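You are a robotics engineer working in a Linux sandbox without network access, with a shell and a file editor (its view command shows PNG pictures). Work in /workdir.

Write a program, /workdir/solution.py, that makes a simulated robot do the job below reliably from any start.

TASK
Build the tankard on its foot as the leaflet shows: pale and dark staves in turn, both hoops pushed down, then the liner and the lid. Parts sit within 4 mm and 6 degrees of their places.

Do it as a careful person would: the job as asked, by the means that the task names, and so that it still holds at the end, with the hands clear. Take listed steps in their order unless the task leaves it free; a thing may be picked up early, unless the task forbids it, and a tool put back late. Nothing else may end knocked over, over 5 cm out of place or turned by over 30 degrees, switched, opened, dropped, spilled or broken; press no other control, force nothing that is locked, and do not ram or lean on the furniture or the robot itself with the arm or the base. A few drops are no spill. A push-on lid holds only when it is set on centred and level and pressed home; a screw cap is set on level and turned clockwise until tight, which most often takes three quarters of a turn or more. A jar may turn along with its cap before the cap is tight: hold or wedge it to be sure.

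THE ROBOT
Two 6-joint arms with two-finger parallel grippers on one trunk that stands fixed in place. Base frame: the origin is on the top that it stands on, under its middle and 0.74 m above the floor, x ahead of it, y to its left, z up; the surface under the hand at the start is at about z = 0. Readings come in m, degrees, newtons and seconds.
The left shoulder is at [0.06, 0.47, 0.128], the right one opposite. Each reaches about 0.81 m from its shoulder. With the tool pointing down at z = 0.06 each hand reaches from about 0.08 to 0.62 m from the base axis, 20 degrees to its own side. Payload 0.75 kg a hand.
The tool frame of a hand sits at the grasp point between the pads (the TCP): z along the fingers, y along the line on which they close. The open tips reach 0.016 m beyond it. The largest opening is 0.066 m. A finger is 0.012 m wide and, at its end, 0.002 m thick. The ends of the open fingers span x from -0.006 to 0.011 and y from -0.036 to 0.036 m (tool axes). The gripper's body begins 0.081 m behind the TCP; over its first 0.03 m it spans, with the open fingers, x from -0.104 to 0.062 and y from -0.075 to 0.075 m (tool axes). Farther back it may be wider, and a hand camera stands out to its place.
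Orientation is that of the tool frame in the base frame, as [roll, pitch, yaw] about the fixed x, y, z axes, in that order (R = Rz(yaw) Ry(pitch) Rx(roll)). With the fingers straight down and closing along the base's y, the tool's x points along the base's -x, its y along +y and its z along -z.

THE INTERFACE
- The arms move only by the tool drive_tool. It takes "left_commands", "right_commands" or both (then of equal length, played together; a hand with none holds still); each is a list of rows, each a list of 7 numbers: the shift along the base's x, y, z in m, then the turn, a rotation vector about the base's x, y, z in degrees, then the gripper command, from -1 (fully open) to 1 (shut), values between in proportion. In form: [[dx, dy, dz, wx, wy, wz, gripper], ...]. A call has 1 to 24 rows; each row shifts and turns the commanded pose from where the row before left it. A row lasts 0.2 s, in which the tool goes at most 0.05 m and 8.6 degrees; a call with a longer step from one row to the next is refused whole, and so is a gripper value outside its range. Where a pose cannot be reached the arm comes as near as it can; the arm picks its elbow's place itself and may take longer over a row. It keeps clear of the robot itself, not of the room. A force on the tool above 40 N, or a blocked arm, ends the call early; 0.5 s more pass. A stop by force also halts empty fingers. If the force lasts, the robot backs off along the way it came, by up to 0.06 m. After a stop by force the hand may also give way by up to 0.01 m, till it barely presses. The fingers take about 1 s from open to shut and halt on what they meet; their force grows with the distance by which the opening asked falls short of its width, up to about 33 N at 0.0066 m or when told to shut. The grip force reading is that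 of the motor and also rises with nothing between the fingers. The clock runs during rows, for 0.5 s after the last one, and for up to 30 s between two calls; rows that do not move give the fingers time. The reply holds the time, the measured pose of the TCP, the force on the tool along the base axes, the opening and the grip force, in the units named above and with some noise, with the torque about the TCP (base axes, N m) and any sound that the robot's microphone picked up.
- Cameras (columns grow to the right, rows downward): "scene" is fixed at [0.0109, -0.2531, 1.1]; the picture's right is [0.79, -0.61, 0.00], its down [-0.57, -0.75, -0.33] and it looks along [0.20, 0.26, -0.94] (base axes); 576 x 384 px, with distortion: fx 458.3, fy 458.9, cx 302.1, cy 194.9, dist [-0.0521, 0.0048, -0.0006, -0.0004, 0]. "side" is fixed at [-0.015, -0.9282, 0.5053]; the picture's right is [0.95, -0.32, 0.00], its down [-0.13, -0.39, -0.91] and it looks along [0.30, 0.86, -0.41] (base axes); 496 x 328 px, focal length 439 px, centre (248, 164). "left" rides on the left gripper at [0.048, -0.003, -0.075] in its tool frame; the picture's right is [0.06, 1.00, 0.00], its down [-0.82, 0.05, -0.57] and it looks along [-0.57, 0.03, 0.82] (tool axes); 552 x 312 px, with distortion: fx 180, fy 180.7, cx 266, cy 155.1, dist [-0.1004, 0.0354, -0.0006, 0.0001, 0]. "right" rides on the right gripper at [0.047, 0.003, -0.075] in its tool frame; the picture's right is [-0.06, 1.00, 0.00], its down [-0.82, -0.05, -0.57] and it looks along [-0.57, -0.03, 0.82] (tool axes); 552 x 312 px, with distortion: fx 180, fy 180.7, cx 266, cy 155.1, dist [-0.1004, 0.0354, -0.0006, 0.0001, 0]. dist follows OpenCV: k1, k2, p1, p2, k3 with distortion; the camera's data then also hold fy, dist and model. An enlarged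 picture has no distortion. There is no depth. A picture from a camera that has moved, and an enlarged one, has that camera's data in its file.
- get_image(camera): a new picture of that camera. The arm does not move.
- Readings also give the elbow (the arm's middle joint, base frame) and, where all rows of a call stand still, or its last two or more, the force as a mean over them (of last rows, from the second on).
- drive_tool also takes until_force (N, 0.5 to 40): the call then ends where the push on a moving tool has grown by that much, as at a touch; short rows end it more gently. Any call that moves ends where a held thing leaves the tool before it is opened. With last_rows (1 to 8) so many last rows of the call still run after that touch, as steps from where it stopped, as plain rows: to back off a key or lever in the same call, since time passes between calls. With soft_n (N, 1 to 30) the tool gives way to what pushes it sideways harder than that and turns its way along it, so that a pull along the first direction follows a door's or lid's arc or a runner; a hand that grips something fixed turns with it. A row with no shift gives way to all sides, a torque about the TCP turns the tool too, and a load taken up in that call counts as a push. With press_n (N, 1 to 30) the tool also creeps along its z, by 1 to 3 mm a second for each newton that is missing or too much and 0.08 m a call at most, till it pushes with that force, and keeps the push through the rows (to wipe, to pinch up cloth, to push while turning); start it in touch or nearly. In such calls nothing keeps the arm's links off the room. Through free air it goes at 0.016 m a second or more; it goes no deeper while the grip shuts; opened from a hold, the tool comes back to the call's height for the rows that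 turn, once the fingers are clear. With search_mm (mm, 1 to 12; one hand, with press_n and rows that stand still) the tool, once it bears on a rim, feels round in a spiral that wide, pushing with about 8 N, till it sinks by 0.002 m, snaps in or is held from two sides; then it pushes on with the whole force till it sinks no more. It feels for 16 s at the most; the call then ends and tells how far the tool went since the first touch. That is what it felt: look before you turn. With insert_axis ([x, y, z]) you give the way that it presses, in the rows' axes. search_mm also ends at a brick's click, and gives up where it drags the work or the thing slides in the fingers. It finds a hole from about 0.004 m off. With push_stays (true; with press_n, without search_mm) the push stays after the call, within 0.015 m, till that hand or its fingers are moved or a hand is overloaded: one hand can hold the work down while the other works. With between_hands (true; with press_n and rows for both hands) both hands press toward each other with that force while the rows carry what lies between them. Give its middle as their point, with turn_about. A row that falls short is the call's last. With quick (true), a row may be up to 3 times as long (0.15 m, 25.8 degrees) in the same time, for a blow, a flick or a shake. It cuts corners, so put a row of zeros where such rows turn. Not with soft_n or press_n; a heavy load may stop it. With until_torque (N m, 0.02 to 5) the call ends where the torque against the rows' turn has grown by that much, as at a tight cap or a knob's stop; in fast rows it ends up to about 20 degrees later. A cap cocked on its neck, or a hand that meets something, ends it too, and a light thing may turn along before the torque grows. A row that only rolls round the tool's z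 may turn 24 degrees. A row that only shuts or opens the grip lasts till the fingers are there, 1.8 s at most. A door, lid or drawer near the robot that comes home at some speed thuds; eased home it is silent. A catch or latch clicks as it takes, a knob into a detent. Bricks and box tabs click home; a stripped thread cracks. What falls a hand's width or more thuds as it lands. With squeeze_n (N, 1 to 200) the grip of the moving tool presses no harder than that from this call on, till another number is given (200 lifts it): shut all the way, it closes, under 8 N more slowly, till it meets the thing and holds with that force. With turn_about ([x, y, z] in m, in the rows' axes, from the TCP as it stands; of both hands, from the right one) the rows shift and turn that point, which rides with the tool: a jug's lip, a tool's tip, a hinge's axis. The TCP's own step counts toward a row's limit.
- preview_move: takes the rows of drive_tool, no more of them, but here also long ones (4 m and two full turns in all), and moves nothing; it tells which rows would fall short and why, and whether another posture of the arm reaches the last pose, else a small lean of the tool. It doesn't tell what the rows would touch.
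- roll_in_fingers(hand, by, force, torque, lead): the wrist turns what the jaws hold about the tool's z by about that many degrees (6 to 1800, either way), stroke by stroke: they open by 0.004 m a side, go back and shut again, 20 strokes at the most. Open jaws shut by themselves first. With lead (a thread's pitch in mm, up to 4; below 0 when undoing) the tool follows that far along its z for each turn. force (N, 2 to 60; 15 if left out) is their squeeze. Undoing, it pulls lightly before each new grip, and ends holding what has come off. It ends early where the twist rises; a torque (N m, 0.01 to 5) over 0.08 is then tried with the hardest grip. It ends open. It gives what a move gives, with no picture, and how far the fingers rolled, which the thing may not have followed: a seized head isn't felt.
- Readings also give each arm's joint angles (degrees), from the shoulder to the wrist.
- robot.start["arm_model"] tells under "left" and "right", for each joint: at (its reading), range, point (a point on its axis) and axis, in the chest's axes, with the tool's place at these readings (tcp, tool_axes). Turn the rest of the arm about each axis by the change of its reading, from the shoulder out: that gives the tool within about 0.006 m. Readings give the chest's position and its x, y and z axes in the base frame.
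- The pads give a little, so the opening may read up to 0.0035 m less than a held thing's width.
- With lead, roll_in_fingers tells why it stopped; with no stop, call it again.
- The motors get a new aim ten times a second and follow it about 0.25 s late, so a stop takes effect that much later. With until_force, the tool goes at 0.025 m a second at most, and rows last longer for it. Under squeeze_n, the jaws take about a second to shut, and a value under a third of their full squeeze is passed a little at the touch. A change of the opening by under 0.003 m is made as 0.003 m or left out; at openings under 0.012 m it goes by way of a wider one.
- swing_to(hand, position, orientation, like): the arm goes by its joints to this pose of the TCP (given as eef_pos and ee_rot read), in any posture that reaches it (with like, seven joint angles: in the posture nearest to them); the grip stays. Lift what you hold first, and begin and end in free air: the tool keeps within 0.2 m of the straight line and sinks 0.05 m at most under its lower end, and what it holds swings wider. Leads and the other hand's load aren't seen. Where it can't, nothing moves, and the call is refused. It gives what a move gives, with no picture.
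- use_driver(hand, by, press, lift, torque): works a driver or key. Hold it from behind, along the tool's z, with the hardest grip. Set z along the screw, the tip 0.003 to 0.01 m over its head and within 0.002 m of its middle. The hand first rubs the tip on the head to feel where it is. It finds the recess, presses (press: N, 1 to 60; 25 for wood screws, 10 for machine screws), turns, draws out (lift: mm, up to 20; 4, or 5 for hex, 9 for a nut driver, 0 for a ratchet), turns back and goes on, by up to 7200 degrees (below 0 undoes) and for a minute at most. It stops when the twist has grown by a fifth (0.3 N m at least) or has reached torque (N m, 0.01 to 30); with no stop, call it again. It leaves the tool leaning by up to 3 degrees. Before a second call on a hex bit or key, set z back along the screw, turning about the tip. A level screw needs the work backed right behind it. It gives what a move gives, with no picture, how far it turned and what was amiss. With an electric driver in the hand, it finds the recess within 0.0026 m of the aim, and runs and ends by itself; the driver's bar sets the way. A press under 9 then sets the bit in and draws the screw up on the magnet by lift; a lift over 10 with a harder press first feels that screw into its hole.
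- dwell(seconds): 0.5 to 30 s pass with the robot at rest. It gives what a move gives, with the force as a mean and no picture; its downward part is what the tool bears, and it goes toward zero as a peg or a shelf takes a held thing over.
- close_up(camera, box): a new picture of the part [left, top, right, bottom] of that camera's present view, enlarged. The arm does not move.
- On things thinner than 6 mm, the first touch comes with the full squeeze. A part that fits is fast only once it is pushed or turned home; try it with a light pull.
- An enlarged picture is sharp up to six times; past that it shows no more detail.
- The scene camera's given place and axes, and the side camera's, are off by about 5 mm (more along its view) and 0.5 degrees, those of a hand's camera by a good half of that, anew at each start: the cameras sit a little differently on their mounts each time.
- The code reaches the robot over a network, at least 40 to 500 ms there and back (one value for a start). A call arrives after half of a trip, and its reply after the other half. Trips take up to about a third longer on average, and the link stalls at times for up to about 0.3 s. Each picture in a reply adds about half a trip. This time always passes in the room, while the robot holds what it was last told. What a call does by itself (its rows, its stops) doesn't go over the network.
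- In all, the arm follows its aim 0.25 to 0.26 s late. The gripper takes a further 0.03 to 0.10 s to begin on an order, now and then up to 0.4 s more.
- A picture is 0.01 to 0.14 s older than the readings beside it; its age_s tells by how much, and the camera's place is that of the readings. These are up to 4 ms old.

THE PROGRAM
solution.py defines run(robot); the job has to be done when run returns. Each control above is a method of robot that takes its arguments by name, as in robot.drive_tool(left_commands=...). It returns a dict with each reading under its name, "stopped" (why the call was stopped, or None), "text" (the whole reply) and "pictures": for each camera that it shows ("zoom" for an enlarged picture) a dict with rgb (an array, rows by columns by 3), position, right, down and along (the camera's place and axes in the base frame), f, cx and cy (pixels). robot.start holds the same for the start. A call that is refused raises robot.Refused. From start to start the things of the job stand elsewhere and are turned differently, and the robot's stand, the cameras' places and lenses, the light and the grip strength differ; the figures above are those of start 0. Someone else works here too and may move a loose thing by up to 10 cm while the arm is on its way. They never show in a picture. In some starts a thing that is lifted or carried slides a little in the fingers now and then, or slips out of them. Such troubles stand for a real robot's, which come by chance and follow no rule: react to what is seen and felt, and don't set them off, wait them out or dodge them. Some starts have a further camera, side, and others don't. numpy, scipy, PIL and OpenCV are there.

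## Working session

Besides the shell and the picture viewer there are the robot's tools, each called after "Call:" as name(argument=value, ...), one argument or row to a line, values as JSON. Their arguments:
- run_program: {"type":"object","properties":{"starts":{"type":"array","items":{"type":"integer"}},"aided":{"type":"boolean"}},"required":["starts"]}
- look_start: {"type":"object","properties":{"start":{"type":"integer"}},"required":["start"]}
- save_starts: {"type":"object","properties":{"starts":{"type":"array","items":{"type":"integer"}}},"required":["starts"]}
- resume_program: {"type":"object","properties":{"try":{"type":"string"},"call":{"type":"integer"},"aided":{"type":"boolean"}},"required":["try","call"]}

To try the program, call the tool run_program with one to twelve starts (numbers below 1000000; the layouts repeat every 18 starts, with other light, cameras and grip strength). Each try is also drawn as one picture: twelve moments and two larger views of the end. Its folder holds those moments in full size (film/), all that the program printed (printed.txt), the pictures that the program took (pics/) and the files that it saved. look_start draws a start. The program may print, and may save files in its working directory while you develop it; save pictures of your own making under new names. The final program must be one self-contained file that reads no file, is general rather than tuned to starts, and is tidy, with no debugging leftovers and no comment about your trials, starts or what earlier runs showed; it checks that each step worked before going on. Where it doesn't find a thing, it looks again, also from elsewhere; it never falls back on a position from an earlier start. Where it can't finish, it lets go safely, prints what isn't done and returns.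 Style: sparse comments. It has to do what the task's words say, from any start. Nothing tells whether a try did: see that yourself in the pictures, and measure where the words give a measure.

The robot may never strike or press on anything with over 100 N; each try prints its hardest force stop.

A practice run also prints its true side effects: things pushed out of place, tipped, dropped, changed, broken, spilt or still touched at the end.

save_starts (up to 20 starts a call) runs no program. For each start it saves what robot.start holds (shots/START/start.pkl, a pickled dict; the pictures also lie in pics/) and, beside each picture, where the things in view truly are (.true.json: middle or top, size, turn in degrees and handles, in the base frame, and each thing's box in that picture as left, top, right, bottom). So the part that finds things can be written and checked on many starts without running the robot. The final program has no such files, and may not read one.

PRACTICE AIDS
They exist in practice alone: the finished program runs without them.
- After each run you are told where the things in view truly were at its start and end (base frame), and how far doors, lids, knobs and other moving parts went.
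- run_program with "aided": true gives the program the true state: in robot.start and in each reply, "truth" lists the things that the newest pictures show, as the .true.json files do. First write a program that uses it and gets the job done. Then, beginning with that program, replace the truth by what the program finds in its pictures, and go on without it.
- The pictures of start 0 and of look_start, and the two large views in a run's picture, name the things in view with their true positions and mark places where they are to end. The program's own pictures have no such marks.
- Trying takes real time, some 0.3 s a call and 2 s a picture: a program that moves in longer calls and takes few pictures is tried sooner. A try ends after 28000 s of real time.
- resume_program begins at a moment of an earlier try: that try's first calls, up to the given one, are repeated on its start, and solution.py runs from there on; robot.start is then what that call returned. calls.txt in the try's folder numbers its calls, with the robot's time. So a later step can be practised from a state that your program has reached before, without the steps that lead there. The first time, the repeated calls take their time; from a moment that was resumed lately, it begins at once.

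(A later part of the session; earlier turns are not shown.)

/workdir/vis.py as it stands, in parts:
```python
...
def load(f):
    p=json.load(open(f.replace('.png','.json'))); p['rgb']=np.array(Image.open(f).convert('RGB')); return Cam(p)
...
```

Call:
run_program(
  starts=[200,201,202,203,204,205,206,207,208,209,210,211],
)

```text
start 200: the program ran to its end; ended at 1300 s after 689 calls; force stops 0; side effects: none; picture: runs/044_start200/film.png
truly, at the start (base frame, m): pale stave middle [0.262, 0.105, 0.067], turned -180.0 degrees; pale stave middle [0.307, 0.105, 0.067], turned -180.0 degrees; pale stave middle [0.352, 0.105, 0.067], turned -180.0 degrees; pale stave middle [0.397, 0.105, 0.067], turned -180.0 degrees; pale stave middle [0.442, 0.105, 0.067], turned -180.0 degrees; pale stave middle [0.487, 0.105, 0.067], turned -180.0 degrees; dark stave middle [0.263, -0.184, 0.067], turned 0.0 degrees; dark stave middle [0.308, -0.184, 0.067], turned 0.0 degrees; dark stave middle [0.353, -0.184, 0.067], turned 0.0 degrees; dark stave middle [0.398, -0.184, 0.067], turned 0.0 degrees; dark stave middle [0.443, -0.184, 0.067], turned 0.0 degrees; dark stave middle [0.488, -0.184, 0.067], turned 0.0 degrees; plain hoop middle [0.254, 0.264, 0.008], turned -172.0 degrees; handle hoop middle [0.217, -0.345, 0.016], turned -12.0 degrees; steel liner middle [0.39, 0.242, 0.064], turned 67.0 degrees; tankard lid middle [0.472, -0.375, 0.022], turned -37.0 degrees
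truly, at the end (base frame, m): pale stave middle [0.35, -0.006, 0.071], turned -149.0 degrees; pale stave middle [0.329, -0.042, 0.071], turned -90.0 degrees; pale stave middle [0.351, -0.077, 0.071], turned -29.0 degrees; pale stave middle [0.391, -0.076, 0.071], turned 31.0 degrees; pale stave middle [0.411, -0.041, 0.071], turned 91.0 degrees; pale stave middle [0.391, -0.005, 0.071], turned 151.0 degrees; dark stave middle [0.335, -0.021, 0.071], turned -120.0 degrees; dark stave middle [0.335, -0.062, 0.071], turned -60.0 degrees; dark stave middle [0.371, -0.082, 0.071], turned 1.0 degrees; dark stave middle [0.406, -0.061, 0.071], turned 61.0 degrees; dark stave middle [0.37, 0.0, 0.071], turned -179.0 degrees; dark stave middle [0.405, -0.02, 0.071], turned 120.0 degrees; plain hoop middle [0.37, -0.04, 0.052], turned 143.0 degrees; handle hoop middle [0.37, -0.061, 0.084], turned -90.0 degrees; steel liner middle [0.37, -0.042, 0.088], turned 56.0 degrees; tankard lid middle [0.37, -0.041, 0.165], turned 9.0 degrees
The tankard is built.

start 201: the program ran to its end; ended at 1029 s after 746 calls; force stops 0; side effects: none; picture: runs/044_start201/film.png
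truly, at the start (base frame, m): pale stave middle [0.263, 0.155, 0.067], turned -180.0 degrees; pale stave middle [0.308, 0.155, 0.067], turned -180.0 degrees; pale stave middle [0.353, 0.155, 0.067], turned -180.0 degrees; pale stave middle [0.398, 0.155, 0.067], turned -180.0 degrees; pale stave middle [0.443, 0.155, 0.067], turned -180.0 degrees; pale stave middle [0.488, 0.155, 0.067], turned -180.0 degrees; dark stave middle [0.262, -0.135, 0.067], turned 0.0 degrees; dark stave middle [0.307, -0.135, 0.067], turned 0.0 degrees; dark stave middle [0.352, -0.135, 0.067], turned 0.0 degrees; dark stave middle [0.397, -0.135, 0.067], turned 0.0 degrees; dark stave middle [0.442, -0.135, 0.067], turned 0.0 degrees; dark stave middle [0.487, -0.135, 0.067], turned 0.0 degrees; plain hoop middle [0.154, 0.056, 0.008], turned -82.0 degrees; handle hoop middle [0.136, -0.19, 0.016], turned -96.0 degrees; steel liner middle [0.464, 0.265, 0.064], turned -108.0 degrees; tankard lid middle [0.551, -0.29, 0.022], turned 86.0 degrees
truly, at the end (base frame, m): pale stave middle [0.348, 0.045, 0.071], turned -150.0 degrees; pale stave middle [0.328, 0.009, 0.071], turned -89.0 degrees; pale stave middle [0.349, -0.026, 0.071], turned -30.0 degrees; pale stave middle [0.39, -0.026, 0.071], turned 31.0 degrees; pale stave middle [0.41, 0.01, 0.071], turned 90.0 degrees; pale stave middle [0.389, 0.045, 0.071], turned 151.0 degrees; dark stave middle [0.334, 0.03, 0.071], turned -120.0 degrees; dark stave middle [0.334, -0.011, 0.071], turned -60.0 degrees; dark stave middle [0.37, -0.031, 0.071], turned 0.0 degrees; dark stave middle [0.405, -0.011, 0.071], turned 61.0 degrees; dark stave middle [0.369, 0.05, 0.071], turned -180.0 degrees; dark stave middle [0.405, 0.03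, 0.071], turned 121.0 degrees; plain hoop middle [0.368, 0.01, 0.052], turned 56.0 degrees; handle hoop middle [0.369, -0.011, 0.083], turned -90.0 degrees; steel liner middle [0.368, 0.009, 0.088], turned -160.0 degrees; tankard lid middle [0.369, 0.009, 0.165], turned 109.0 degrees
The tankard is built.

start 202: the program ran to its end; ended at 1123 s after 635 calls; force stops 0; side effects: none; picture: runs/044_start202/film.png
truly, at the start (base frame, m): pale stave middle [0.212, 0.105, 0.067], turned -180.0 degrees; pale stave middle [0.257, 0.105, 0.067], turned -180.0 degrees; pale stave middle [0.302, 0.105, 0.067], turned -180.0 degrees; pale stave middle [0.347, 0.105, 0.067], turned -180.0 degrees; pale stave middle [0.392, 0.105, 0.067], turned -180.0 degrees; pale stave middle [0.437, 0.105, 0.067], turned -180.0 degrees; dark stave middle [0.213, -0.184, 0.067], turned 0.0 degrees; dark stave middle [0.258, -0.184, 0.067], turned 0.0 degrees; dark stave middle [0.303, -0.184, 0.067], turned 0.0 degrees; dark stave middle [0.348, -0.184, 0.067], turned 0.0 degrees; dark stave middle [0.393, -0.184, 0.067], turned 0.0 degrees; dark stave middle [0.438, -0.184, 0.067], turned 0.0 degrees; plain hoop middle [0.207, 0.264, 0.008], turned 51.0 degrees; handle hoop middle [0.009, -0.293, 0.016], turned 36.0 degrees; steel liner middle [0.515, 0.275, 0.064], turned -138.0 degrees; tankard lid middle [0.417, -0.34, 0.022], turned -140.0 degrees
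truly, at the end (base frame, m): pale stave middle [0.3, -0.005, 0.071], turned -150.0 degrees; pale stave middle [0.279, -0.04, 0.071], turned -90.0 degrees; pale stave middle [0.301, -0.076, 0.071], turned -30.0 degrees; pale stave middle [0.341, -0.075, 0.071], turned 31.0 degrees; pale stave middle [0.361, -0.04, 0.071], turned 90.0 degrees; pale stave middle [0.341, -0.005, 0.071], turned 151.0 degrees; dark stave middle [0.285, -0.02, 0.071], turned -120.0 degrees; dark stave middle [0.285, -0.061, 0.071], turned -60.0 degrees; dark stave middle [0.321, -0.081, 0.071], turned 0.0 degrees; dark stave middle [0.356, -0.06, 0.071], turned 61.0 degrees; dark stave middle [0.32, 0.001, 0.071], turned -179.0 degrees; dark stave middle [0.356, -0.019, 0.071], turned 120.0 degrees; plain hoop middle [0.32, -0.039, 0.052], turned -70.0 degrees; handle hoop middle [0.32, -0.06, 0.083], turned -90.0 degrees; steel liner middle [0.321, -0.04, 0.088], turned 170.0 degrees; tankard lid middle [0.321, -0.039, 0.165], turned -95.0 degrees
The tankard is built.

start 203: the program ran to its end; ended at 955 s after 645 calls; force stops 0; side effects: none; picture: runs/044_start203/film.png
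truly, at the start (base frame, m): pale stave middle [0.262, 0.155, 0.067], turned -180.0 degrees; pale stave middle [0.307, 0.155, 0.067], turned -180.0 degrees; pale stave middle [0.352, 0.155, 0.067], turned -180.0 degrees; pale stave middle [0.397, 0.155, 0.067], turned -180.0 degrees; pale stave middle [0.442, 0.155, 0.067], turned -180.0 degrees; pale stave middle [0.487, 0.155, 0.067], turned -180.0 degrees; dark stave middle [0.263, -0.134, 0.067], turned 0.0 degrees; dark stave middle [0.308, -0.134, 0.067], turned 0.0 degrees; dark stave middle [0.353, -0.134, 0.067], turned 0.0 degrees; dark stave middle [0.398, -0.134, 0.067], turned 0.0 degrees; dark stave middle [0.443, -0.134, 0.067], turned 0.0 degrees; dark stave middle [0.488, -0.134, 0.067], turned 0.0 degrees; plain hoop middle [0.163, 0.057, 0.008], turned -83.0 degrees; handle hoop middle [0.085, -0.165, 0.016], turned -53.0 degrees; steel liner middle [0.089, 0.19, 0.064], turned -109.0 degrees; tankard lid middle [0.435, -0.274, 0.022], turned -46.0 degrees
truly, at the end (base frame, m): pale stave middle [0.349, 0.045, 0.071], turned -149.0 degrees; pale stave middle [0.329, 0.01, 0.071], turned -89.0 degrees; pale stave middle [0.35, -0.026, 0.071], turned -29.0 degrees; pale stave middle [0.391, -0.025, 0.071], turned 30.0 degrees; pale stave middle [0.411, 0.011, 0.071], turned 92.0 degrees; pale stave middle [0.39, 0.046, 0.071], turned 151.0 degrees; dark stave middle [0.334, 0.03, 0.071], turned -120.0 degrees; dark stave middle [0.335, -0.011, 0.071], turned -60.0 degrees; dark stave middle [0.371, -0.031, 0.071], turned 1.0 degrees; dark stave middle [0.406, -0.01, 0.071], turned 61.0 degrees; dark stave middle [0.37, 0.051, 0.071], turned -179.0 degrees; dark stave middle [0.405, 0.031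, 0.071], turned 121.0 degrees; plain hoop middle [0.37, 0.009, 0.052], turned 131.0 degrees; handle hoop middle [0.37, -0.01, 0.086], turned -89.0 degrees; steel liner middle [0.371, 0.009, 0.088], turned -85.0 degrees; tankard lid middle [0.371, 0.009, 0.165], turned -61.0 degrees
The tankard is built.

start 204: the program ran to its end; ended at 1041 s after 677 calls; force stops 0; side effects: none; picture: runs/044_start204/film.png
truly, at the start (base frame, m): pale stave middle [0.212, 0.155, 0.067], turned -180.0 degrees; pale stave middle [0.257, 0.155, 0.067], turned -180.0 degrees; pale stave middle [0.302, 0.155, 0.067], turned -180.0 degrees; pale stave middle [0.347, 0.155, 0.067], turned -180.0 degrees; pale stave middle [0.392, 0.155, 0.067], turned -180.0 degrees; pale stave middle [0.437, 0.155, 0.067], turned -180.0 degrees; dark stave middle [0.213, -0.134, 0.067], turned 0.0 degrees; dark stave middle [0.258, -0.134, 0.067], turned 0.0 degrees; dark stave middle [0.303, -0.134, 0.067], turned 0.0 degrees; dark stave middle [0.348, -0.134, 0.067], turned 0.0 degrees; dark stave middle [0.393, -0.134, 0.067], turned 0.0 degrees; dark stave middle [0.438, -0.134, 0.067], turned 0.0 degrees; plain hoop middle [0.329, 0.261, 0.008], turned -112.0 degrees; handle hoop middle [0.317, -0.391, 0.016], turned 89.0 degrees; steel liner middle [0.095, 0.22, 0.064], turned -64.0 degrees; tankard lid middle [0.099, -0.138, 0.022], turned -152.0 degrees
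truly, at the end (base frame, m): pale stave middle [0.299, 0.045, 0.071], turned -148.0 degrees; pale stave middle [0.279, 0.008, 0.071], turned -90.0 degrees; pale stave middle [0.3, -0.026, 0.071], turned -29.0 degrees; pale stave middle [0.341, -0.025, 0.071], turned 31.0 degrees; pale stave middle [0.361, 0.01, 0.071], turned 92.0 degrees; pale stave middle [0.34, 0.046, 0.071], turned 151.0 degrees; dark stave middle [0.284, 0.029, 0.071], turned -119.0 degrees; dark stave middle [0.285, -0.012, 0.071], turned -59.0 degrees; dark stave middle [0.321, -0.031, 0.071], turned 1.0 degrees; dark stave middle [0.356, -0.01, 0.071], turned 61.0 degrees; dark stave middle [0.319, 0.051, 0.071], turned -179.0 degrees; dark stave middle [0.355, 0.031, 0.071], turned 121.0 degrees; plain hoop middle [0.319, 0.01, 0.052], turned -151.0 degrees; handle hoop middle [0.319, -0.011, 0.084], turned -91.0 degrees; steel liner middle [0.32, 0.009, 0.088], turned -52.0 degrees; tankard lid middle [0.32, 0.009, 0.165], turned 164.0 degrees
The tankard is built.

start 205: the program ran to its end; ended at 940 s after 664 calls; force stops 0; side effects: none; picture: runs/044_start205/film.png
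truly, at the start (base frame, m): pale stave middle [0.263, 0.155, 0.067], turned -180.0 degrees; pale stave middle [0.308, 0.155, 0.067], turned -180.0 degrees; pale stave middle [0.353, 0.155, 0.067], turned -180.0 degrees; pale stave middle [0.398, 0.155, 0.067], turned -180.0 degrees; pale stave middle [0.443, 0.155, 0.067], turned -180.0 degrees; pale stave middle [0.488, 0.155, 0.067], turned -180.0 degrees; dark stave middle [0.262, -0.135, 0.067], turned 0.0 degrees; dark stave middle [0.307, -0.135, 0.067], turned 0.0 degrees; dark stave middle [0.352, -0.135, 0.067], turned 0.0 degrees; dark stave middle [0.397, -0.135, 0.067], turned 0.0 degrees; dark stave middle [0.442, -0.135, 0.067], turned 0.0 degrees; dark stave middle [0.487, -0.135, 0.067], turned 0.0 degrees; plain hoop middle [0.329, 0.294, 0.008], turned 133.0 degrees; handle hoop middle [0.114, -0.183, 0.016], turned 22.0 degrees; steel liner middle [0.555, 0.305, 0.064], turned -49.0 degrees; tankard lid middle [0.5, -0.351, 0.022], turned 162.0 degrees
truly, at the end (base frame, m): pale stave middle [0.349, 0.045, 0.071], turned -150.0 degrees; pale stave middle [0.329, 0.009, 0.071], turned -90.0 degrees; pale stave middle [0.35, -0.026, 0.071], turned -29.0 degrees; pale stave middle [0.39, -0.025, 0.071], turned 30.0 degrees; pale stave middle [0.411, 0.01, 0.071], turned 90.0 degrees; pale stave middle [0.39, 0.045, 0.071], turned 150.0 degrees; dark stave middle [0.334, 0.03, 0.071], turned -120.0 degrees; dark stave middle [0.334, -0.011, 0.071], turned -59.0 degrees; dark stave middle [0.37, -0.031, 0.071], turned 0.0 degrees; dark stave middle [0.405, -0.011, 0.07], turned 60.0 degrees; dark stave middle [0.37, 0.05, 0.071], turned -180.0 degrees; dark stave middle [0.405, 0.03, 0.071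], turned 120.0 degrees; plain hoop middle [0.37, 0.011, 0.052], turned 60.0 degrees; handle hoop middle [0.369, -0.01, 0.085], turned -91.0 degrees; steel liner middle [0.369, 0.01, 0.088], turned -98.0 degrees; tankard lid middle [0.369, 0.01, 0.165], turned -152.0 degrees
The tankard is built.

start 206: the program ran to its end; ended at 968 s after 641 calls; force stops 0; side effects: none; picture: runs/044_start206/film.png
truly, at the start (base frame, m): pale stave middle [0.262, 0.155, 0.067], turned -180.0 degrees; pale stave middle [0.307, 0.155, 0.067], turned -180.0 degrees; pale stave middle [0.352, 0.155, 0.067], turned -180.0 degrees; pale stave middle [0.397, 0.155, 0.067], turned -180.0 degrees; pale stave middle [0.442, 0.155, 0.067], turned -180.0 degrees; pale stave middle [0.487, 0.155, 0.067], turned -180.0 degrees; dark stave middle [0.263, -0.134, 0.067], turned 0.0 degrees; dark stave middle [0.308, -0.134, 0.067], turned 0.0 degrees; dark stave middle [0.353, -0.134, 0.067], turned 0.0 degrees; dark stave middle [0.398, -0.134, 0.067], turned 0.0 degrees; dark stave middle [0.443, -0.134, 0.067], turned 0.0 degrees; dark stave middle [0.488, -0.134, 0.067], turned 0.0 degrees; plain hoop middle [0.341, 0.265, 0.008], turned -67.0 degrees; handle hoop middle [0.315, -0.252, 0.041], turned -180.0 degrees; steel liner middle [0.535, 0.325, 0.064], turned 128.0 degrees; tankard lid middle [0.481, -0.279, 0.022], turned -97.0 degrees
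truly, at the end (base frame, m): pale stave middle [0.35, 0.045, 0.071], turned -150.0 degrees; pale stave middle [0.329, 0.009, 0.071], turned -89.0 degrees; pale stave middle [0.35, -0.026, 0.071], turned -29.0 degrees; pale stave middle [0.391, -0.025, 0.071], turned 31.0 degrees; pale stave middle [0.411, 0.01, 0.071], turned 90.0 degrees; pale stave middle [0.391, 0.045, 0.071], turned 151.0 degrees; dark stave middle [0.334, 0.03, 0.071], turned -120.0 degrees; dark stave middle [0.335, -0.011, 0.071], turned -59.0 degrees; dark stave middle [0.37, -0.031, 0.071], turned 1.0 degrees; dark stave middle [0.405, -0.01, 0.071], turned 61.0 degrees; dark stave middle [0.37, 0.05, 0.071], turned -180.0 degrees; dark stave middle [0.406, 0.03, 0.071], turned 121.0 degrees; plain hoop middle [0.371, 0.01, 0.052], turned -131.0 degrees; handle hoop middle [0.371, -0.01, 0.084], turned -88.0 degrees; steel liner middle [0.37, 0.009, 0.088], turned 98.0 degrees; tankard lid middle [0.369, 0.009, 0.165], turned -67.0 degrees
The tankard is built.

start 207: the program ran to its end; ended at 1034 s after 726 calls; force stops 0; side effects: none; picture: runs/044_start207/film.png
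truly, at the start (base frame, m): pale stave middle [0.262, 0.155, 0.067], turned -180.0 degrees; pale stave middle [0.307, 0.155, 0.067], turned -180.0 degrees; pale stave middle [0.352, 0.155, 0.067], turned -180.0 degrees; pale stave middle [0.397, 0.155, 0.067], turned -180.0 degrees; pale stave middle [0.442, 0.155, 0.067], turned -180.0 degrees; pale stave middle [0.487, 0.155, 0.067], turned -180.0 degrees; dark stave middle [0.263, -0.134, 0.067], turned 0.0 degrees; dark stave middle [0.308, -0.134, 0.067], turned 0.0 degrees; dark stave middle [0.353, -0.134, 0.067], turned 0.0 degrees; dark stave middle [0.398, -0.134, 0.067], turned 0.0 degrees; dark stave middle [0.443, -0.134, 0.067], turned 0.0 degrees; dark stave middle [0.488, -0.134, 0.067], turned 0.0 degrees; plain hoop middle [0.208, 0.011, 0.008], turned 24.0 degrees; handle hoop middle [0.117, -0.198, 0.016], turned 122.0 degrees; steel liner middle [0.454, 0.262, 0.064], turned -122.0 degrees; tankard lid middle [0.512, -0.269, 0.022], turned -26.0 degrees
truly, at the end (base frame, m): pale stave middle [0.351, 0.045, 0.071], turned -151.0 degrees; pale stave middle [0.329, 0.01, 0.071], turned -90.0 degrees; pale stave middle [0.351, -0.025, 0.071], turned -30.0 degrees; pale stave middle [0.391, -0.025, 0.071], turned 30.0 degrees; pale stave middle [0.411, 0.01, 0.071], turned 90.0 degrees; pale stave middle [0.392, 0.045, 0.071], turned 151.0 degrees; dark stave middle [0.335, 0.03, 0.071], turned -121.0 degrees; dark stave middle [0.336, -0.01, 0.071], turned -60.0 degrees; dark stave middle [0.371, -0.031, 0.071], turned 0.0 degrees; dark stave middle [0.371, 0.051, 0.071], turned -179.0 degrees; dark stave middle [0.406, -0.01, 0.071], turned 60.0 degrees; dark stave middle [0.407,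 0.031, 0.071], turned 121.0 degrees; plain hoop middle [0.371, 0.011, 0.052], turned -23.0 degrees; handle hoop middle [0.37, -0.01, 0.083], turned -92.0 degrees; steel liner middle [0.371, 0.01, 0.088], turned -155.0 degrees; tankard lid middle [0.37, 0.01, 0.165], turned 4.0 degrees
The tankard is built.

start 208: the program ran to its end; ended at 1120 s after 806 calls; force stops 1, the hardest at 40 N; side effects: none; picture: runs/044_start208/film.png
truly, at the start (base frame, m): pale stave middle [0.262, 0.105, 0.067], turned -180.0 degrees; pale stave middle [0.307, 0.105, 0.067], turned -180.0 degrees; pale stave middle [0.352, 0.105, 0.067], turned -180.0 degrees; pale stave middle [0.397, 0.105, 0.067], turned -180.0 degrees; pale stave middle [0.442, 0.105, 0.067], turned -180.0 degrees; pale stave middle [0.487, 0.105, 0.067], turned -180.0 degrees; dark stave middle [0.263, -0.184, 0.067], turned 0.0 degrees; dark stave middle [0.308, -0.184, 0.067], turned 0.0 degrees; dark stave middle [0.353, -0.184, 0.067], turned 0.0 degrees; dark stave middle [0.398, -0.184, 0.067], turned 0.0 degrees; dark stave middle [0.443, -0.184, 0.067], turned 0.0 degrees; dark stave middle [0.488, -0.184, 0.067], turned 0.0 degrees; plain hoop middle [0.38, 0.216, 0.008], turned 117.0 degrees; handle hoop middle [0.315, -0.302, 0.041], turned -180.0 degrees; steel liner middle [0.18, 0.028, 0.064], turned 44.0 degrees; tankard lid middle [0.535, -0.321, 0.022], turned 122.0 degrees
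truly, at the end (base frame, m): pale stave middle [0.349, -0.005, 0.071], turned -149.0 degrees; pale stave middle [0.329, -0.042, 0.071], turned -89.0 degrees; pale stave middle [0.351, -0.076, 0.071], turned -30.0 degrees; pale stave middle [0.392, -0.076, 0.071], turned 30.0 degrees; pale stave middle [0.412, -0.04, 0.071], turned 90.0 degrees; pale stave middle [0.391, -0.004, 0.071], turned 150.0 degrees; dark stave middle [0.334, -0.021, 0.071], turned -120.0 degrees; dark stave middle [0.336, -0.062, 0.071], turned -59.0 degrees; dark stave middle [0.371, -0.082, 0.071], turned 1.0 degrees; dark stave middle [0.407, -0.061, 0.071], turned 61.0 degrees; dark stave middle [0.371, 0.001, 0.071], turned 180.0 degrees; dark stave middle [0.406, -0.019, 0.071], turned 121.0 degrees; plain hoop middle [0.37, -0.04, 0.052], turned -15.0 degrees; handle hoop middle [0.371, -0.06, 0.086], turned -90.0 degrees; steel liner middle [0.372, -0.041, 0.088], turned 77.0 degrees; tankard lid middle [0.371, -0.04, 0.165], turned 153.0 degrees
The tankard is built.

start 209: the program ran to its end; ended at 1017 s after 702 calls; force stops 0; side effects: none; picture: runs/044_start209/film.png
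truly, at the start (base frame, m): pale stave middle [0.262, 0.155, 0.067], turned -180.0 degrees; pale stave middle [0.307, 0.155, 0.067], turned -180.0 degrees; pale stave middle [0.352, 0.155, 0.067], turned -180.0 degrees; pale stave middle [0.397, 0.155, 0.067], turned -180.0 degrees; pale stave middle [0.442, 0.155, 0.067], turned -180.0 degrees; pale stave middle [0.487, 0.155, 0.067], turned -180.0 degrees; dark stave middle [0.263, -0.134, 0.067], turned 0.0 degrees; dark stave middle [0.308, -0.134, 0.067], turned 0.0 degrees; dark stave middle [0.353, -0.134, 0.067], turned 0.0 degrees; dark stave middle [0.398, -0.134, 0.067], turned 0.0 degrees; dark stave middle [0.443, -0.134, 0.067], turned 0.0 degrees; dark stave middle [0.488, -0.134, 0.067], turned 0.0 degrees; plain hoop middle [0.325, 0.263, 0.008], turned -100.0 degrees; handle hoop middle [0.165, -0.293, 0.016], turned 3.0 degrees; steel liner middle [0.215, 0.082, 0.064], turned -148.0 degrees; tankard lid middle [0.536, -0.316, 0.022], turned -24.0 degrees
truly, at the end (base frame, m): pale stave middle [0.35, 0.046, 0.071], turned -150.0 degrees; pale stave middle [0.33, 0.01, 0.071], turned -89.0 degrees; pale stave middle [0.351, -0.025, 0.071], turned -29.0 degrees; pale stave middle [0.392, -0.025, 0.071], turned 31.0 degrees; pale stave middle [0.412, 0.011, 0.071], turned 91.0 degrees; pale stave middle [0.391, 0.046, 0.071], turned 151.0 degrees; dark stave middle [0.335, 0.03, 0.071], turned -120.0 degrees; dark stave middle [0.336, -0.01, 0.071], turned -59.0 degrees; dark stave middle [0.372, -0.031, 0.071], turned 1.0 degrees; dark stave middle [0.406, -0.009, 0.071], turned 61.0 degrees; dark stave middle [0.37, 0.051, 0.071], turned -179.0 degrees; dark stave middle [0.406, 0.031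, 0.071], turned 121.0 degrees; plain hoop middle [0.372, 0.011, 0.052], turned 125.0 degrees; handle hoop middle [0.37, -0.01, 0.084], turned -92.0 degrees; steel liner middle [0.371, 0.011, 0.088], turned -132.0 degrees; tankard lid middle [0.371, 0.01, 0.165], turned 20.0 degrees
The tankard is built.

start 210: the program ran to its end; ended at 1256 s after 745 calls; force stops 0; side effects: none; picture: runs/044_start210/film.png
truly, at the start (base frame, m): pale stave middle [0.262, 0.155, 0.067], turned -180.0 degrees; pale stave middle [0.307, 0.155, 0.067], turned -180.0 degrees; pale stave middle [0.352, 0.155, 0.067], turned -180.0 degrees; pale stave middle [0.397, 0.155, 0.067], turned -180.0 degrees; pale stave middle [0.442, 0.155, 0.067], turned -180.0 degrees; pale stave middle [0.487, 0.155, 0.067], turned -180.0 degrees; dark stave middle [0.263, -0.134, 0.067], turned 0.0 degrees; dark stave middle [0.308, -0.134, 0.067], turned 0.0 degrees; dark stave middle [0.353, -0.134, 0.067], turned 0.0 degrees; dark stave middle [0.398, -0.134, 0.067], turned 0.0 degrees; dark stave middle [0.443, -0.134, 0.067], turned 0.0 degrees; dark stave middle [0.488, -0.134, 0.067], turned 0.0 degrees; plain hoop middle [0.437, 0.283, 0.008], turned 114.0 degrees; handle hoop middle [0.22, -0.262, 0.016], turned -50.0 degrees; steel liner middle [0.573, 0.294, 0.064], turned -142.0 degrees; tankard lid middle [0.553, -0.303, 0.022], turned -141.0 degrees
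truly, at the end (base frame, m): pale stave middle [0.35, 0.046, 0.071], turned -150.0 degrees; pale stave middle [0.33, 0.01, 0.071], turned -90.0 degrees; pale stave middle [0.35, -0.025, 0.071], turned -30.0 degrees; pale stave middle [0.392, -0.025, 0.071], turned 30.0 degrees; pale stave middle [0.412, 0.011, 0.071], turned 91.0 degrees; pale stave middle [0.391, 0.046, 0.071], turned 150.0 degrees; dark stave middle [0.335, 0.031, 0.071], turned -120.0 degrees; dark stave middle [0.335, -0.011, 0.071], turned -60.0 degrees; dark stave middle [0.371, -0.031, 0.07], turned 1.0 degrees; dark stave middle [0.371, 0.051, 0.071], turned -180.0 degrees; dark stave middle [0.406, -0.01, 0.071], turned 61.0 degrees; dark stave middle [0.406, 0.031, 0.071], turned 120.0 degrees; plain hoop middle [0.371, 0.01, 0.052], turned 23.0 degrees; handle hoop middle [0.37, -0.01, 0.086], turned -91.0 degrees; steel liner middle [0.372, 0.01, 0.088], turned 163.0 degrees; tankard lid middle [0.371, 0.01, 0.165], turned -101.0 degrees
The tankard is built.

start 211: the program ran to its end; ended at 902 s after 622 calls; force stops 0; side effects: none; picture: runs/044_start211/film.png
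truly, at the start (base frame, m): pale stave middle [0.163, 0.155, 0.067], turned -180.0 degrees; pale stave middle [0.208, 0.155, 0.067], turned -180.0 degrees; pale stave middle [0.253, 0.155, 0.067], turned -180.0 degrees; pale stave middle [0.298, 0.155, 0.067], turned -180.0 degrees; pale stave middle [0.343, 0.155, 0.067], turned -180.0 degrees; pale stave middle [0.388, 0.155, 0.067], turned -180.0 degrees; dark stave middle [0.162, -0.135, 0.067], turned 0.0 degrees; dark stave middle [0.207, -0.135, 0.067], turned 0.0 degrees; dark stave middle [0.252, -0.135, 0.067], turned 0.0 degrees; dark stave middle [0.297, -0.135, 0.067], turned 0.0 degrees; dark stave middle [0.342, -0.135, 0.067], turned 0.0 degrees; dark stave middle [0.387, -0.135, 0.067], turned 0.0 degrees; plain hoop middle [0.16, 0.298, 0.008], turned -144.0 degrees; handle hoop middle [0.367, -0.352, 0.036], turned -170.0 degrees; steel liner middle [0.335, 0.309, 0.064], turned -59.0 degrees; tankard lid middle [0.389, -0.257, 0.022], turned 164.0 degrees
truly, at the end (base frame, m): pale stave middle [0.25, 0.046, 0.071], turned -150.0 degrees; pale stave middle [0.229, 0.009, 0.071], turned -89.0 degrees; pale stave middle [0.25, -0.026, 0.071], turned -29.0 degrees; pale stave middle [0.291, -0.025, 0.071], turned 31.0 degrees; pale stave middle [0.311, 0.01, 0.071], turned 90.0 degrees; pale stave middle [0.291, 0.045, 0.071], turned 150.0 degrees; dark stave middle [0.234, 0.031, 0.071], turned -121.0 degrees; dark stave middle [0.235, -0.012, 0.071], turned -60.0 degrees; dark stave middle [0.271, -0.031, 0.07], turned 2.0 degrees; dark stave middle [0.306, -0.01, 0.071], turned 60.0 degrees; dark stave middle [0.27, 0.051, 0.071], turned 179.0 degrees; dark stave middle [0.305, 0.03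, 0.071], turned 120.0 degrees; plain hoop middle [0.269, 0.009, 0.052], turned 171.0 degrees; handle hoop middle [0.269, -0.01, 0.086], turned -92.0 degrees; steel liner middle [0.27, 0.01, 0.088], turned -88.0 degrees; tankard lid middle [0.27, 0.01, 0.165], turned -165.0 degrees
The tankard is built.
```

```bash
cd /workdir; ls runs/044_start208 runs/044_start208/film; head -3 runs/044_start208/calls.txt | cut -c1-250; grep -n -i "stop\|force" runs/044_start208/calls.txt | cut -c1-300 | head; for s in 200 201 202 203 204 205 206 207 208 209 210 211; do echo "$s: $(cat runs/044_start$s/printed.txt | tr '\n' '|') $(grep -c -i 'left the tool' runs/044_start$s/calls.txt)"; done
```

```text
runs/044_start208:
calls.txt
film
film.png
pics
printed.txt
solution.py

runs/044_start208/film:
00_0s.png
01_41s.png
02_78s.png
03_127s.png
04_190s.png
05_266s.png
06_374s.png
07_518s.png
08_676s.png
09_840s.png
10_983s.png
11_1120s.png
1 1.8 s get_image
2 3.9 s drive_tool
3 4.0 s get_image
200: The tankard is built.| 0
201: The tankard is built.| 0
202: The tankard is built.| 0
203: The tankard is built.| 0
204: The tankard is built.| 0
205: The tankard is built.| 0
206: The tankard is built.| 0
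207: The tankard is built.| 0
208: The tankard is built.| 0
209: The tankard is built.| 0
210: The tankard is built.| 0
211: The tankard is built.| 0
```

View /workdir/runs/044_start208/film.png

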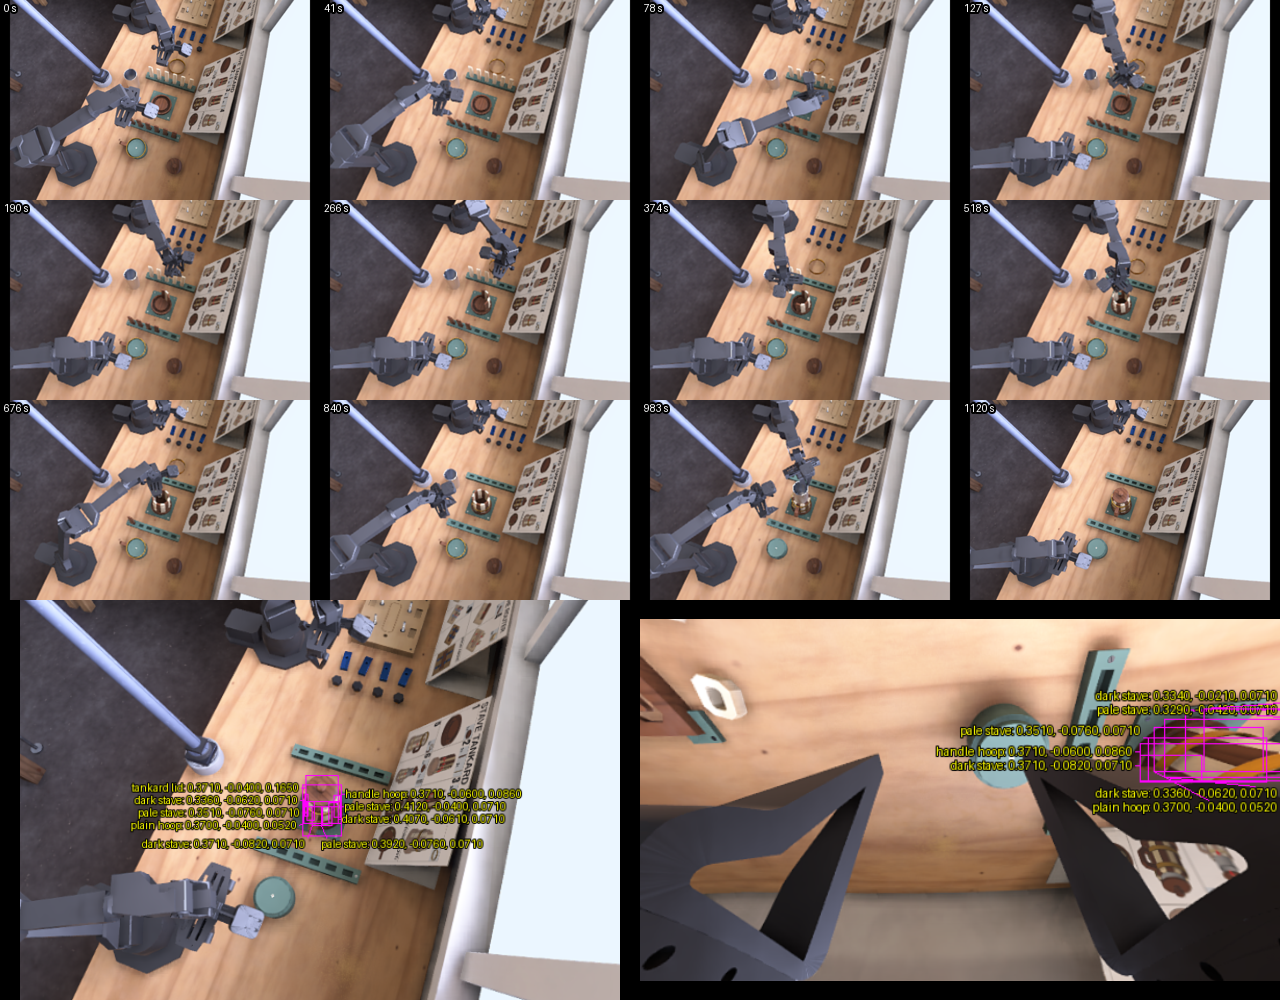

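```bash
cd /workdir && ls runs/044_start208/pics | wc -l; ls runs/044_start208/pics | head -8; cat runs/044_start208/pics/$(ls runs/044_start208/pics | grep json | sed -n 12p) | head -c 700; echo; awk '{print $4}' runs/044_start208/calls.txt | sort | uniq -c; awk '{printf "%s", ($4=="drive_tool"?"d":($4=="get_image"?"I":($4=="close_up"?"Z":"S"))); if (NR%100==0) printf " %d %s\n", NR, $2}' runs/044_start208/calls.txt; echo; cat e11.py mk.sh mkr.sh
```

```text
554
000_left.json
000_left.png
000_right.json
000_right.png
000_scene.json
000_scene.png
000_side.json
000_side.png
{"position": [0.1937, 0.0706, 0.2477], "right": [0.1675, 0.9837, -0.0659], "down": [0.5807, -0.0444, 0.8129], "along": [0.7966, -0.1744, -0.5787], "f": 180.0, "cx": 266.0, "cy": 155.1, "fy": 180.7, "dist": [-0.1004, 0.0354, -0.0006, 0.0001, 0], "model": "radial", "age_s": 0.028}
    131 close_up
    533 drive_tool
    142 get_image
IdIddIIdIIdIIdIIdIIddIIdIIdIIdIIdIIddIddddddZIddddddddZIdddddddZIddddZIdddZdddIdddddZIdddZIdddZddddI 100 148.0
dddddddZIddddddZIdddZdddIddddddZIdddddddddddZdddIdddddZIddddddZIdddZddddIddddddZIddddZIdddZdddIZdddd 200 307.7
ZddZIdddZIdddZddIdddddZIdddZIdddZddddIdddddddZIdddddZIdddZdddIdddddZIddddZIdddZddddIddddddZIdddddZId 300 457.8
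ddZddIdddddZIdddddZIdddddddZIdddddZIddddddZIddddddZZIddddddddddIdddddZIdddddZIdddddZIddddddZIdddddZI 400 602.3
dddZIdddZdddIZdddddZdddddIZddddddIZdddddddddZdZIdddddddZIdddZdddIddddddddddddZIddddddddZddIddIdIdIZZ 500 742.0
dddIZZZZZZZZdIZZZZZdIZddZdddddZddddIZIZdddZIZdddddIddIdIdIZZdddIddddddddIddIdIdIZZdIdIZZdddZdddddddd 600 871.8
ZddddIZIZddddZIZdZIZddddddddddIddIdIdIZZdddIddddddddIddIdIdIZZdIdIZZdddZddddZdddIZIZdddZIZdZIZdddddd 700 1001.8
ddIddIdIdIZZdIdIZZdIdIZZdddIZddZddddddZdddIZIZdddZIZddddddIddIdIdIZZdddIddddddddddIddIdIdIZZdIdIZZdI 800 1112.8
dIZZdd

def main(robot):
    job=Job(robot) if 'BLOB' not in globals() else load_job(robot,BLOB)
    try:
        job.fit_parts() if job.bench else job.build()
    except (Trouble,robot.Refused) as e:
        note('TROUBLE',str(e)); print(e); tell('fail')
        for arm in job.arms.values(): keep('fail',arm.look(),cam=arm.camera())
    if job.bench: job.wind_up()
    tell('end'); print('not done:' if job.todo else 'done',*job.todo)
#!/bin/bash
# dev build: src + experiment file + logging tail
cd /workdir; cat src/*.py $1 dev_tail.py > solution.py; python3 -c "import ast;ast.parse(open('solution.py').read())"
#!/bin/bash
# dev build for resume_program: mkr.sh exp.py job.pkl [more.pkl ...]; the blob is picked by the hands' places
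cd /workdir; ./mk.sh $1; shift; echo "BLOB=[]" >> solution.py
for f in "$@"; do echo "BLOB.append('$(base64 -w0 $f)')" >> solution.py
python3 -c "import pickle;print('$f call',pickle.load(open('$f','rb'))['n'])"; done
```

```bash
cd /workdir && cat > t44.py <<'EOF'
import sys,json,glob,os,numpy as np
run=sys.argv[1]; lo,hi=int(sys.argv[2]),int(sys.argv[3])
calls=[l.split() for l in open(f'runs/{run}/calls.txt')]
pics=sorted(glob.glob(f'runs/{run}/pics/*.json'))
pics=[p for p in pics if not os.path.basename(p).startswith('000_')]
k=0; last=0; out=[]
for c in calls:
    n,t,kind=int(c[0]),float(c[1]),c[3]
    if kind in('get_image','close_up'):
        p=pics[k]; k+=1; j=json.load(open(p))
        s=f"\n{n} {t} {os.path.basename(p)[:-5]} {np.round(j['position'],3)} {np.round(j['along'],2)}"
    else: s=f" [{n}:{t-last:.1f}]"
    last=t
    if lo<=n<=hi: out.append(s)
print(''.join(out))
EOF
python3 t44.py 044_start208 36 165
```

```text
 [36:1.4] [37:2.6]
38 55.2 046_right [ 0.393 -0.177  0.206] [ 0.9  -0.04 -0.43] [39:1.3] [40:1.6] [41:1.8] [42:1.7] [43:6.0] [44:1.7]
45 69.5 055_zoom [ 0.447 -0.089  0.209] [-0.39  0.83 -0.4 ]
46 69.7 056_right [ 0.448 -0.089  0.209] [-0.39  0.83 -0.4 ] [47:1.3] [48:1.6] [49:1.6] [50:2.0] [51:1.9] [52:2.1] [53:1.5] [54:2.0]
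55 83.8 068_zoom [ 0.448 -0.092  0.21 ] [-0.37  0.84 -0.4 ]
56 84.0 069_right [ 0.448 -0.092  0.21 ] [-0.37  0.84 -0.4 ] [57:1.3] [58:1.6] [59:1.6] [60:1.6] [61:2.1] [62:1.6] [63:1.8]
64 95.7 079_zoom [ 0.448 -0.093  0.208] [-0.37  0.85 -0.38]
65 96.0 080_right [ 0.448 -0.093  0.208] [-0.37  0.85 -0.38] [66:1.3] [67:1.5] [68:2.0] [69:2.0]
70 102.9 086_zoom [ 0.443 -0.097  0.174] [-0.37  0.85 -0.36]
71 103.1 087_right [ 0.443 -0.097  0.174] [-0.37  0.85 -0.36] [72:1.5] [73:1.4] [74:1.3]
75 107.4 092_zoom [ 0.447 -0.106  0.202] [-0.38  0.85 -0.36] [76:1.4] [77:4.4] [78:3.0]
79 116.2 097_left [0.412 0.099 0.228] [ 0.77 -0.04 -0.63] [80:1.3] [81:2.0] [82:1.9] [83:2.0] [84:3.1]
85 126.6 105_zoom [0.324 0.037 0.236] [ 0.66 -0.41 -0.62]
86 126.8 106_left [0.324 0.037 0.236] [ 0.66 -0.41 -0.62] [87:1.3] [88:2.0] [89:2.1]
90 132.3 110_zoom [0.326 0.021 0.209] [ 0.67 -0.39 -0.63]
91 132.5 111_left [0.326 0.021 0.209] [ 0.67 -0.39 -0.63] [92:1.7] [93:1.4] [94:1.3]
95 137.0 116_zoom [0.322 0.024 0.232] [ 0.67 -0.4  -0.63] [96:1.2] [97:3.0] [98:5.4] [99:1.3]
100 148.0 122_right [ 0.522 -0.184  0.219] [-0.81  0.09 -0.58] [101:1.3] [102:2.0] [103:1.9] [104:1.8] [105:1.8] [106:5.9] [107:5.0]
108 167.8 132_zoom [0.287 0.016 0.224] [ 0.8  -0.04 -0.6 ]
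109 168.0 133_right [0.287 0.016 0.224] [ 0.8  -0.04 -0.6 ] [110:1.3] [111:1.6] [112:1.6] [113:1.6] [114:1.6] [115:2.1]
116 177.9 141_zoom [0.293 0.007 0.195] [ 0.8  -0.03 -0.6 ]
117 178.1 142_right [0.293 0.007 0.195] [ 0.8  -0.03 -0.6 ] [118:1.6] [119:1.4] [120:1.4]
121 182.6 146_zoom [0.288 0.007 0.227] [ 0.8  -0.03 -0.6 ] [122:1.1] [123:3.4] [124:2.6]
125 189.8 151_left [0.344 0.099 0.211] [ 0.9  -0.03 -0.43] [126:1.3] [127:1.6] [128:1.7] [129:1.8] [130:6.0] [131:0.7]
132 203.0 159_zoom [0.416 0.031 0.217] [ 0.02 -0.93 -0.37]
133 203.2 160_left [0.416 0.031 0.217] [ 0.02 -0.93 -0.37] [134:1.5] [135:1.6] [136:1.6] [137:2.0] [138:1.9] [139:2.0] [140:2.0] [141:1.4] [142:1.6] [143:1.4] [144:1.5]
145 221.8 173_zoom [0.406 0.049 0.216] [ 0.02 -0.93 -0.36] [146:1.3] [147:3.8] [148:2.6]
149 229.5 178_right [ 0.343 -0.174  0.238] [ 0.64 -0.04 -0.77] [150:1.3] [151:1.6] [152:1.8] [153:1.8] [154:3.4]
155 239.4 185_zoom [ 0.376 -0.115  0.238] [ 0.37  0.55 -0.75]
156 239.7 186_right [ 0.377 -0.115  0.238] [ 0.37  0.55 -0.75] [157:1.3] [158:2.0] [159:2.0] [160:1.9] [161:2.0] [162:1.4]
163 250.4 193_zoom [ 0.373 -0.099  0.208] [ 0.36  0.54 -0.76]
164 250.6 194_right [ 0.373 -0.099  0.208] [ 0.36  0.54 -0.76] [165:1.5]
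```

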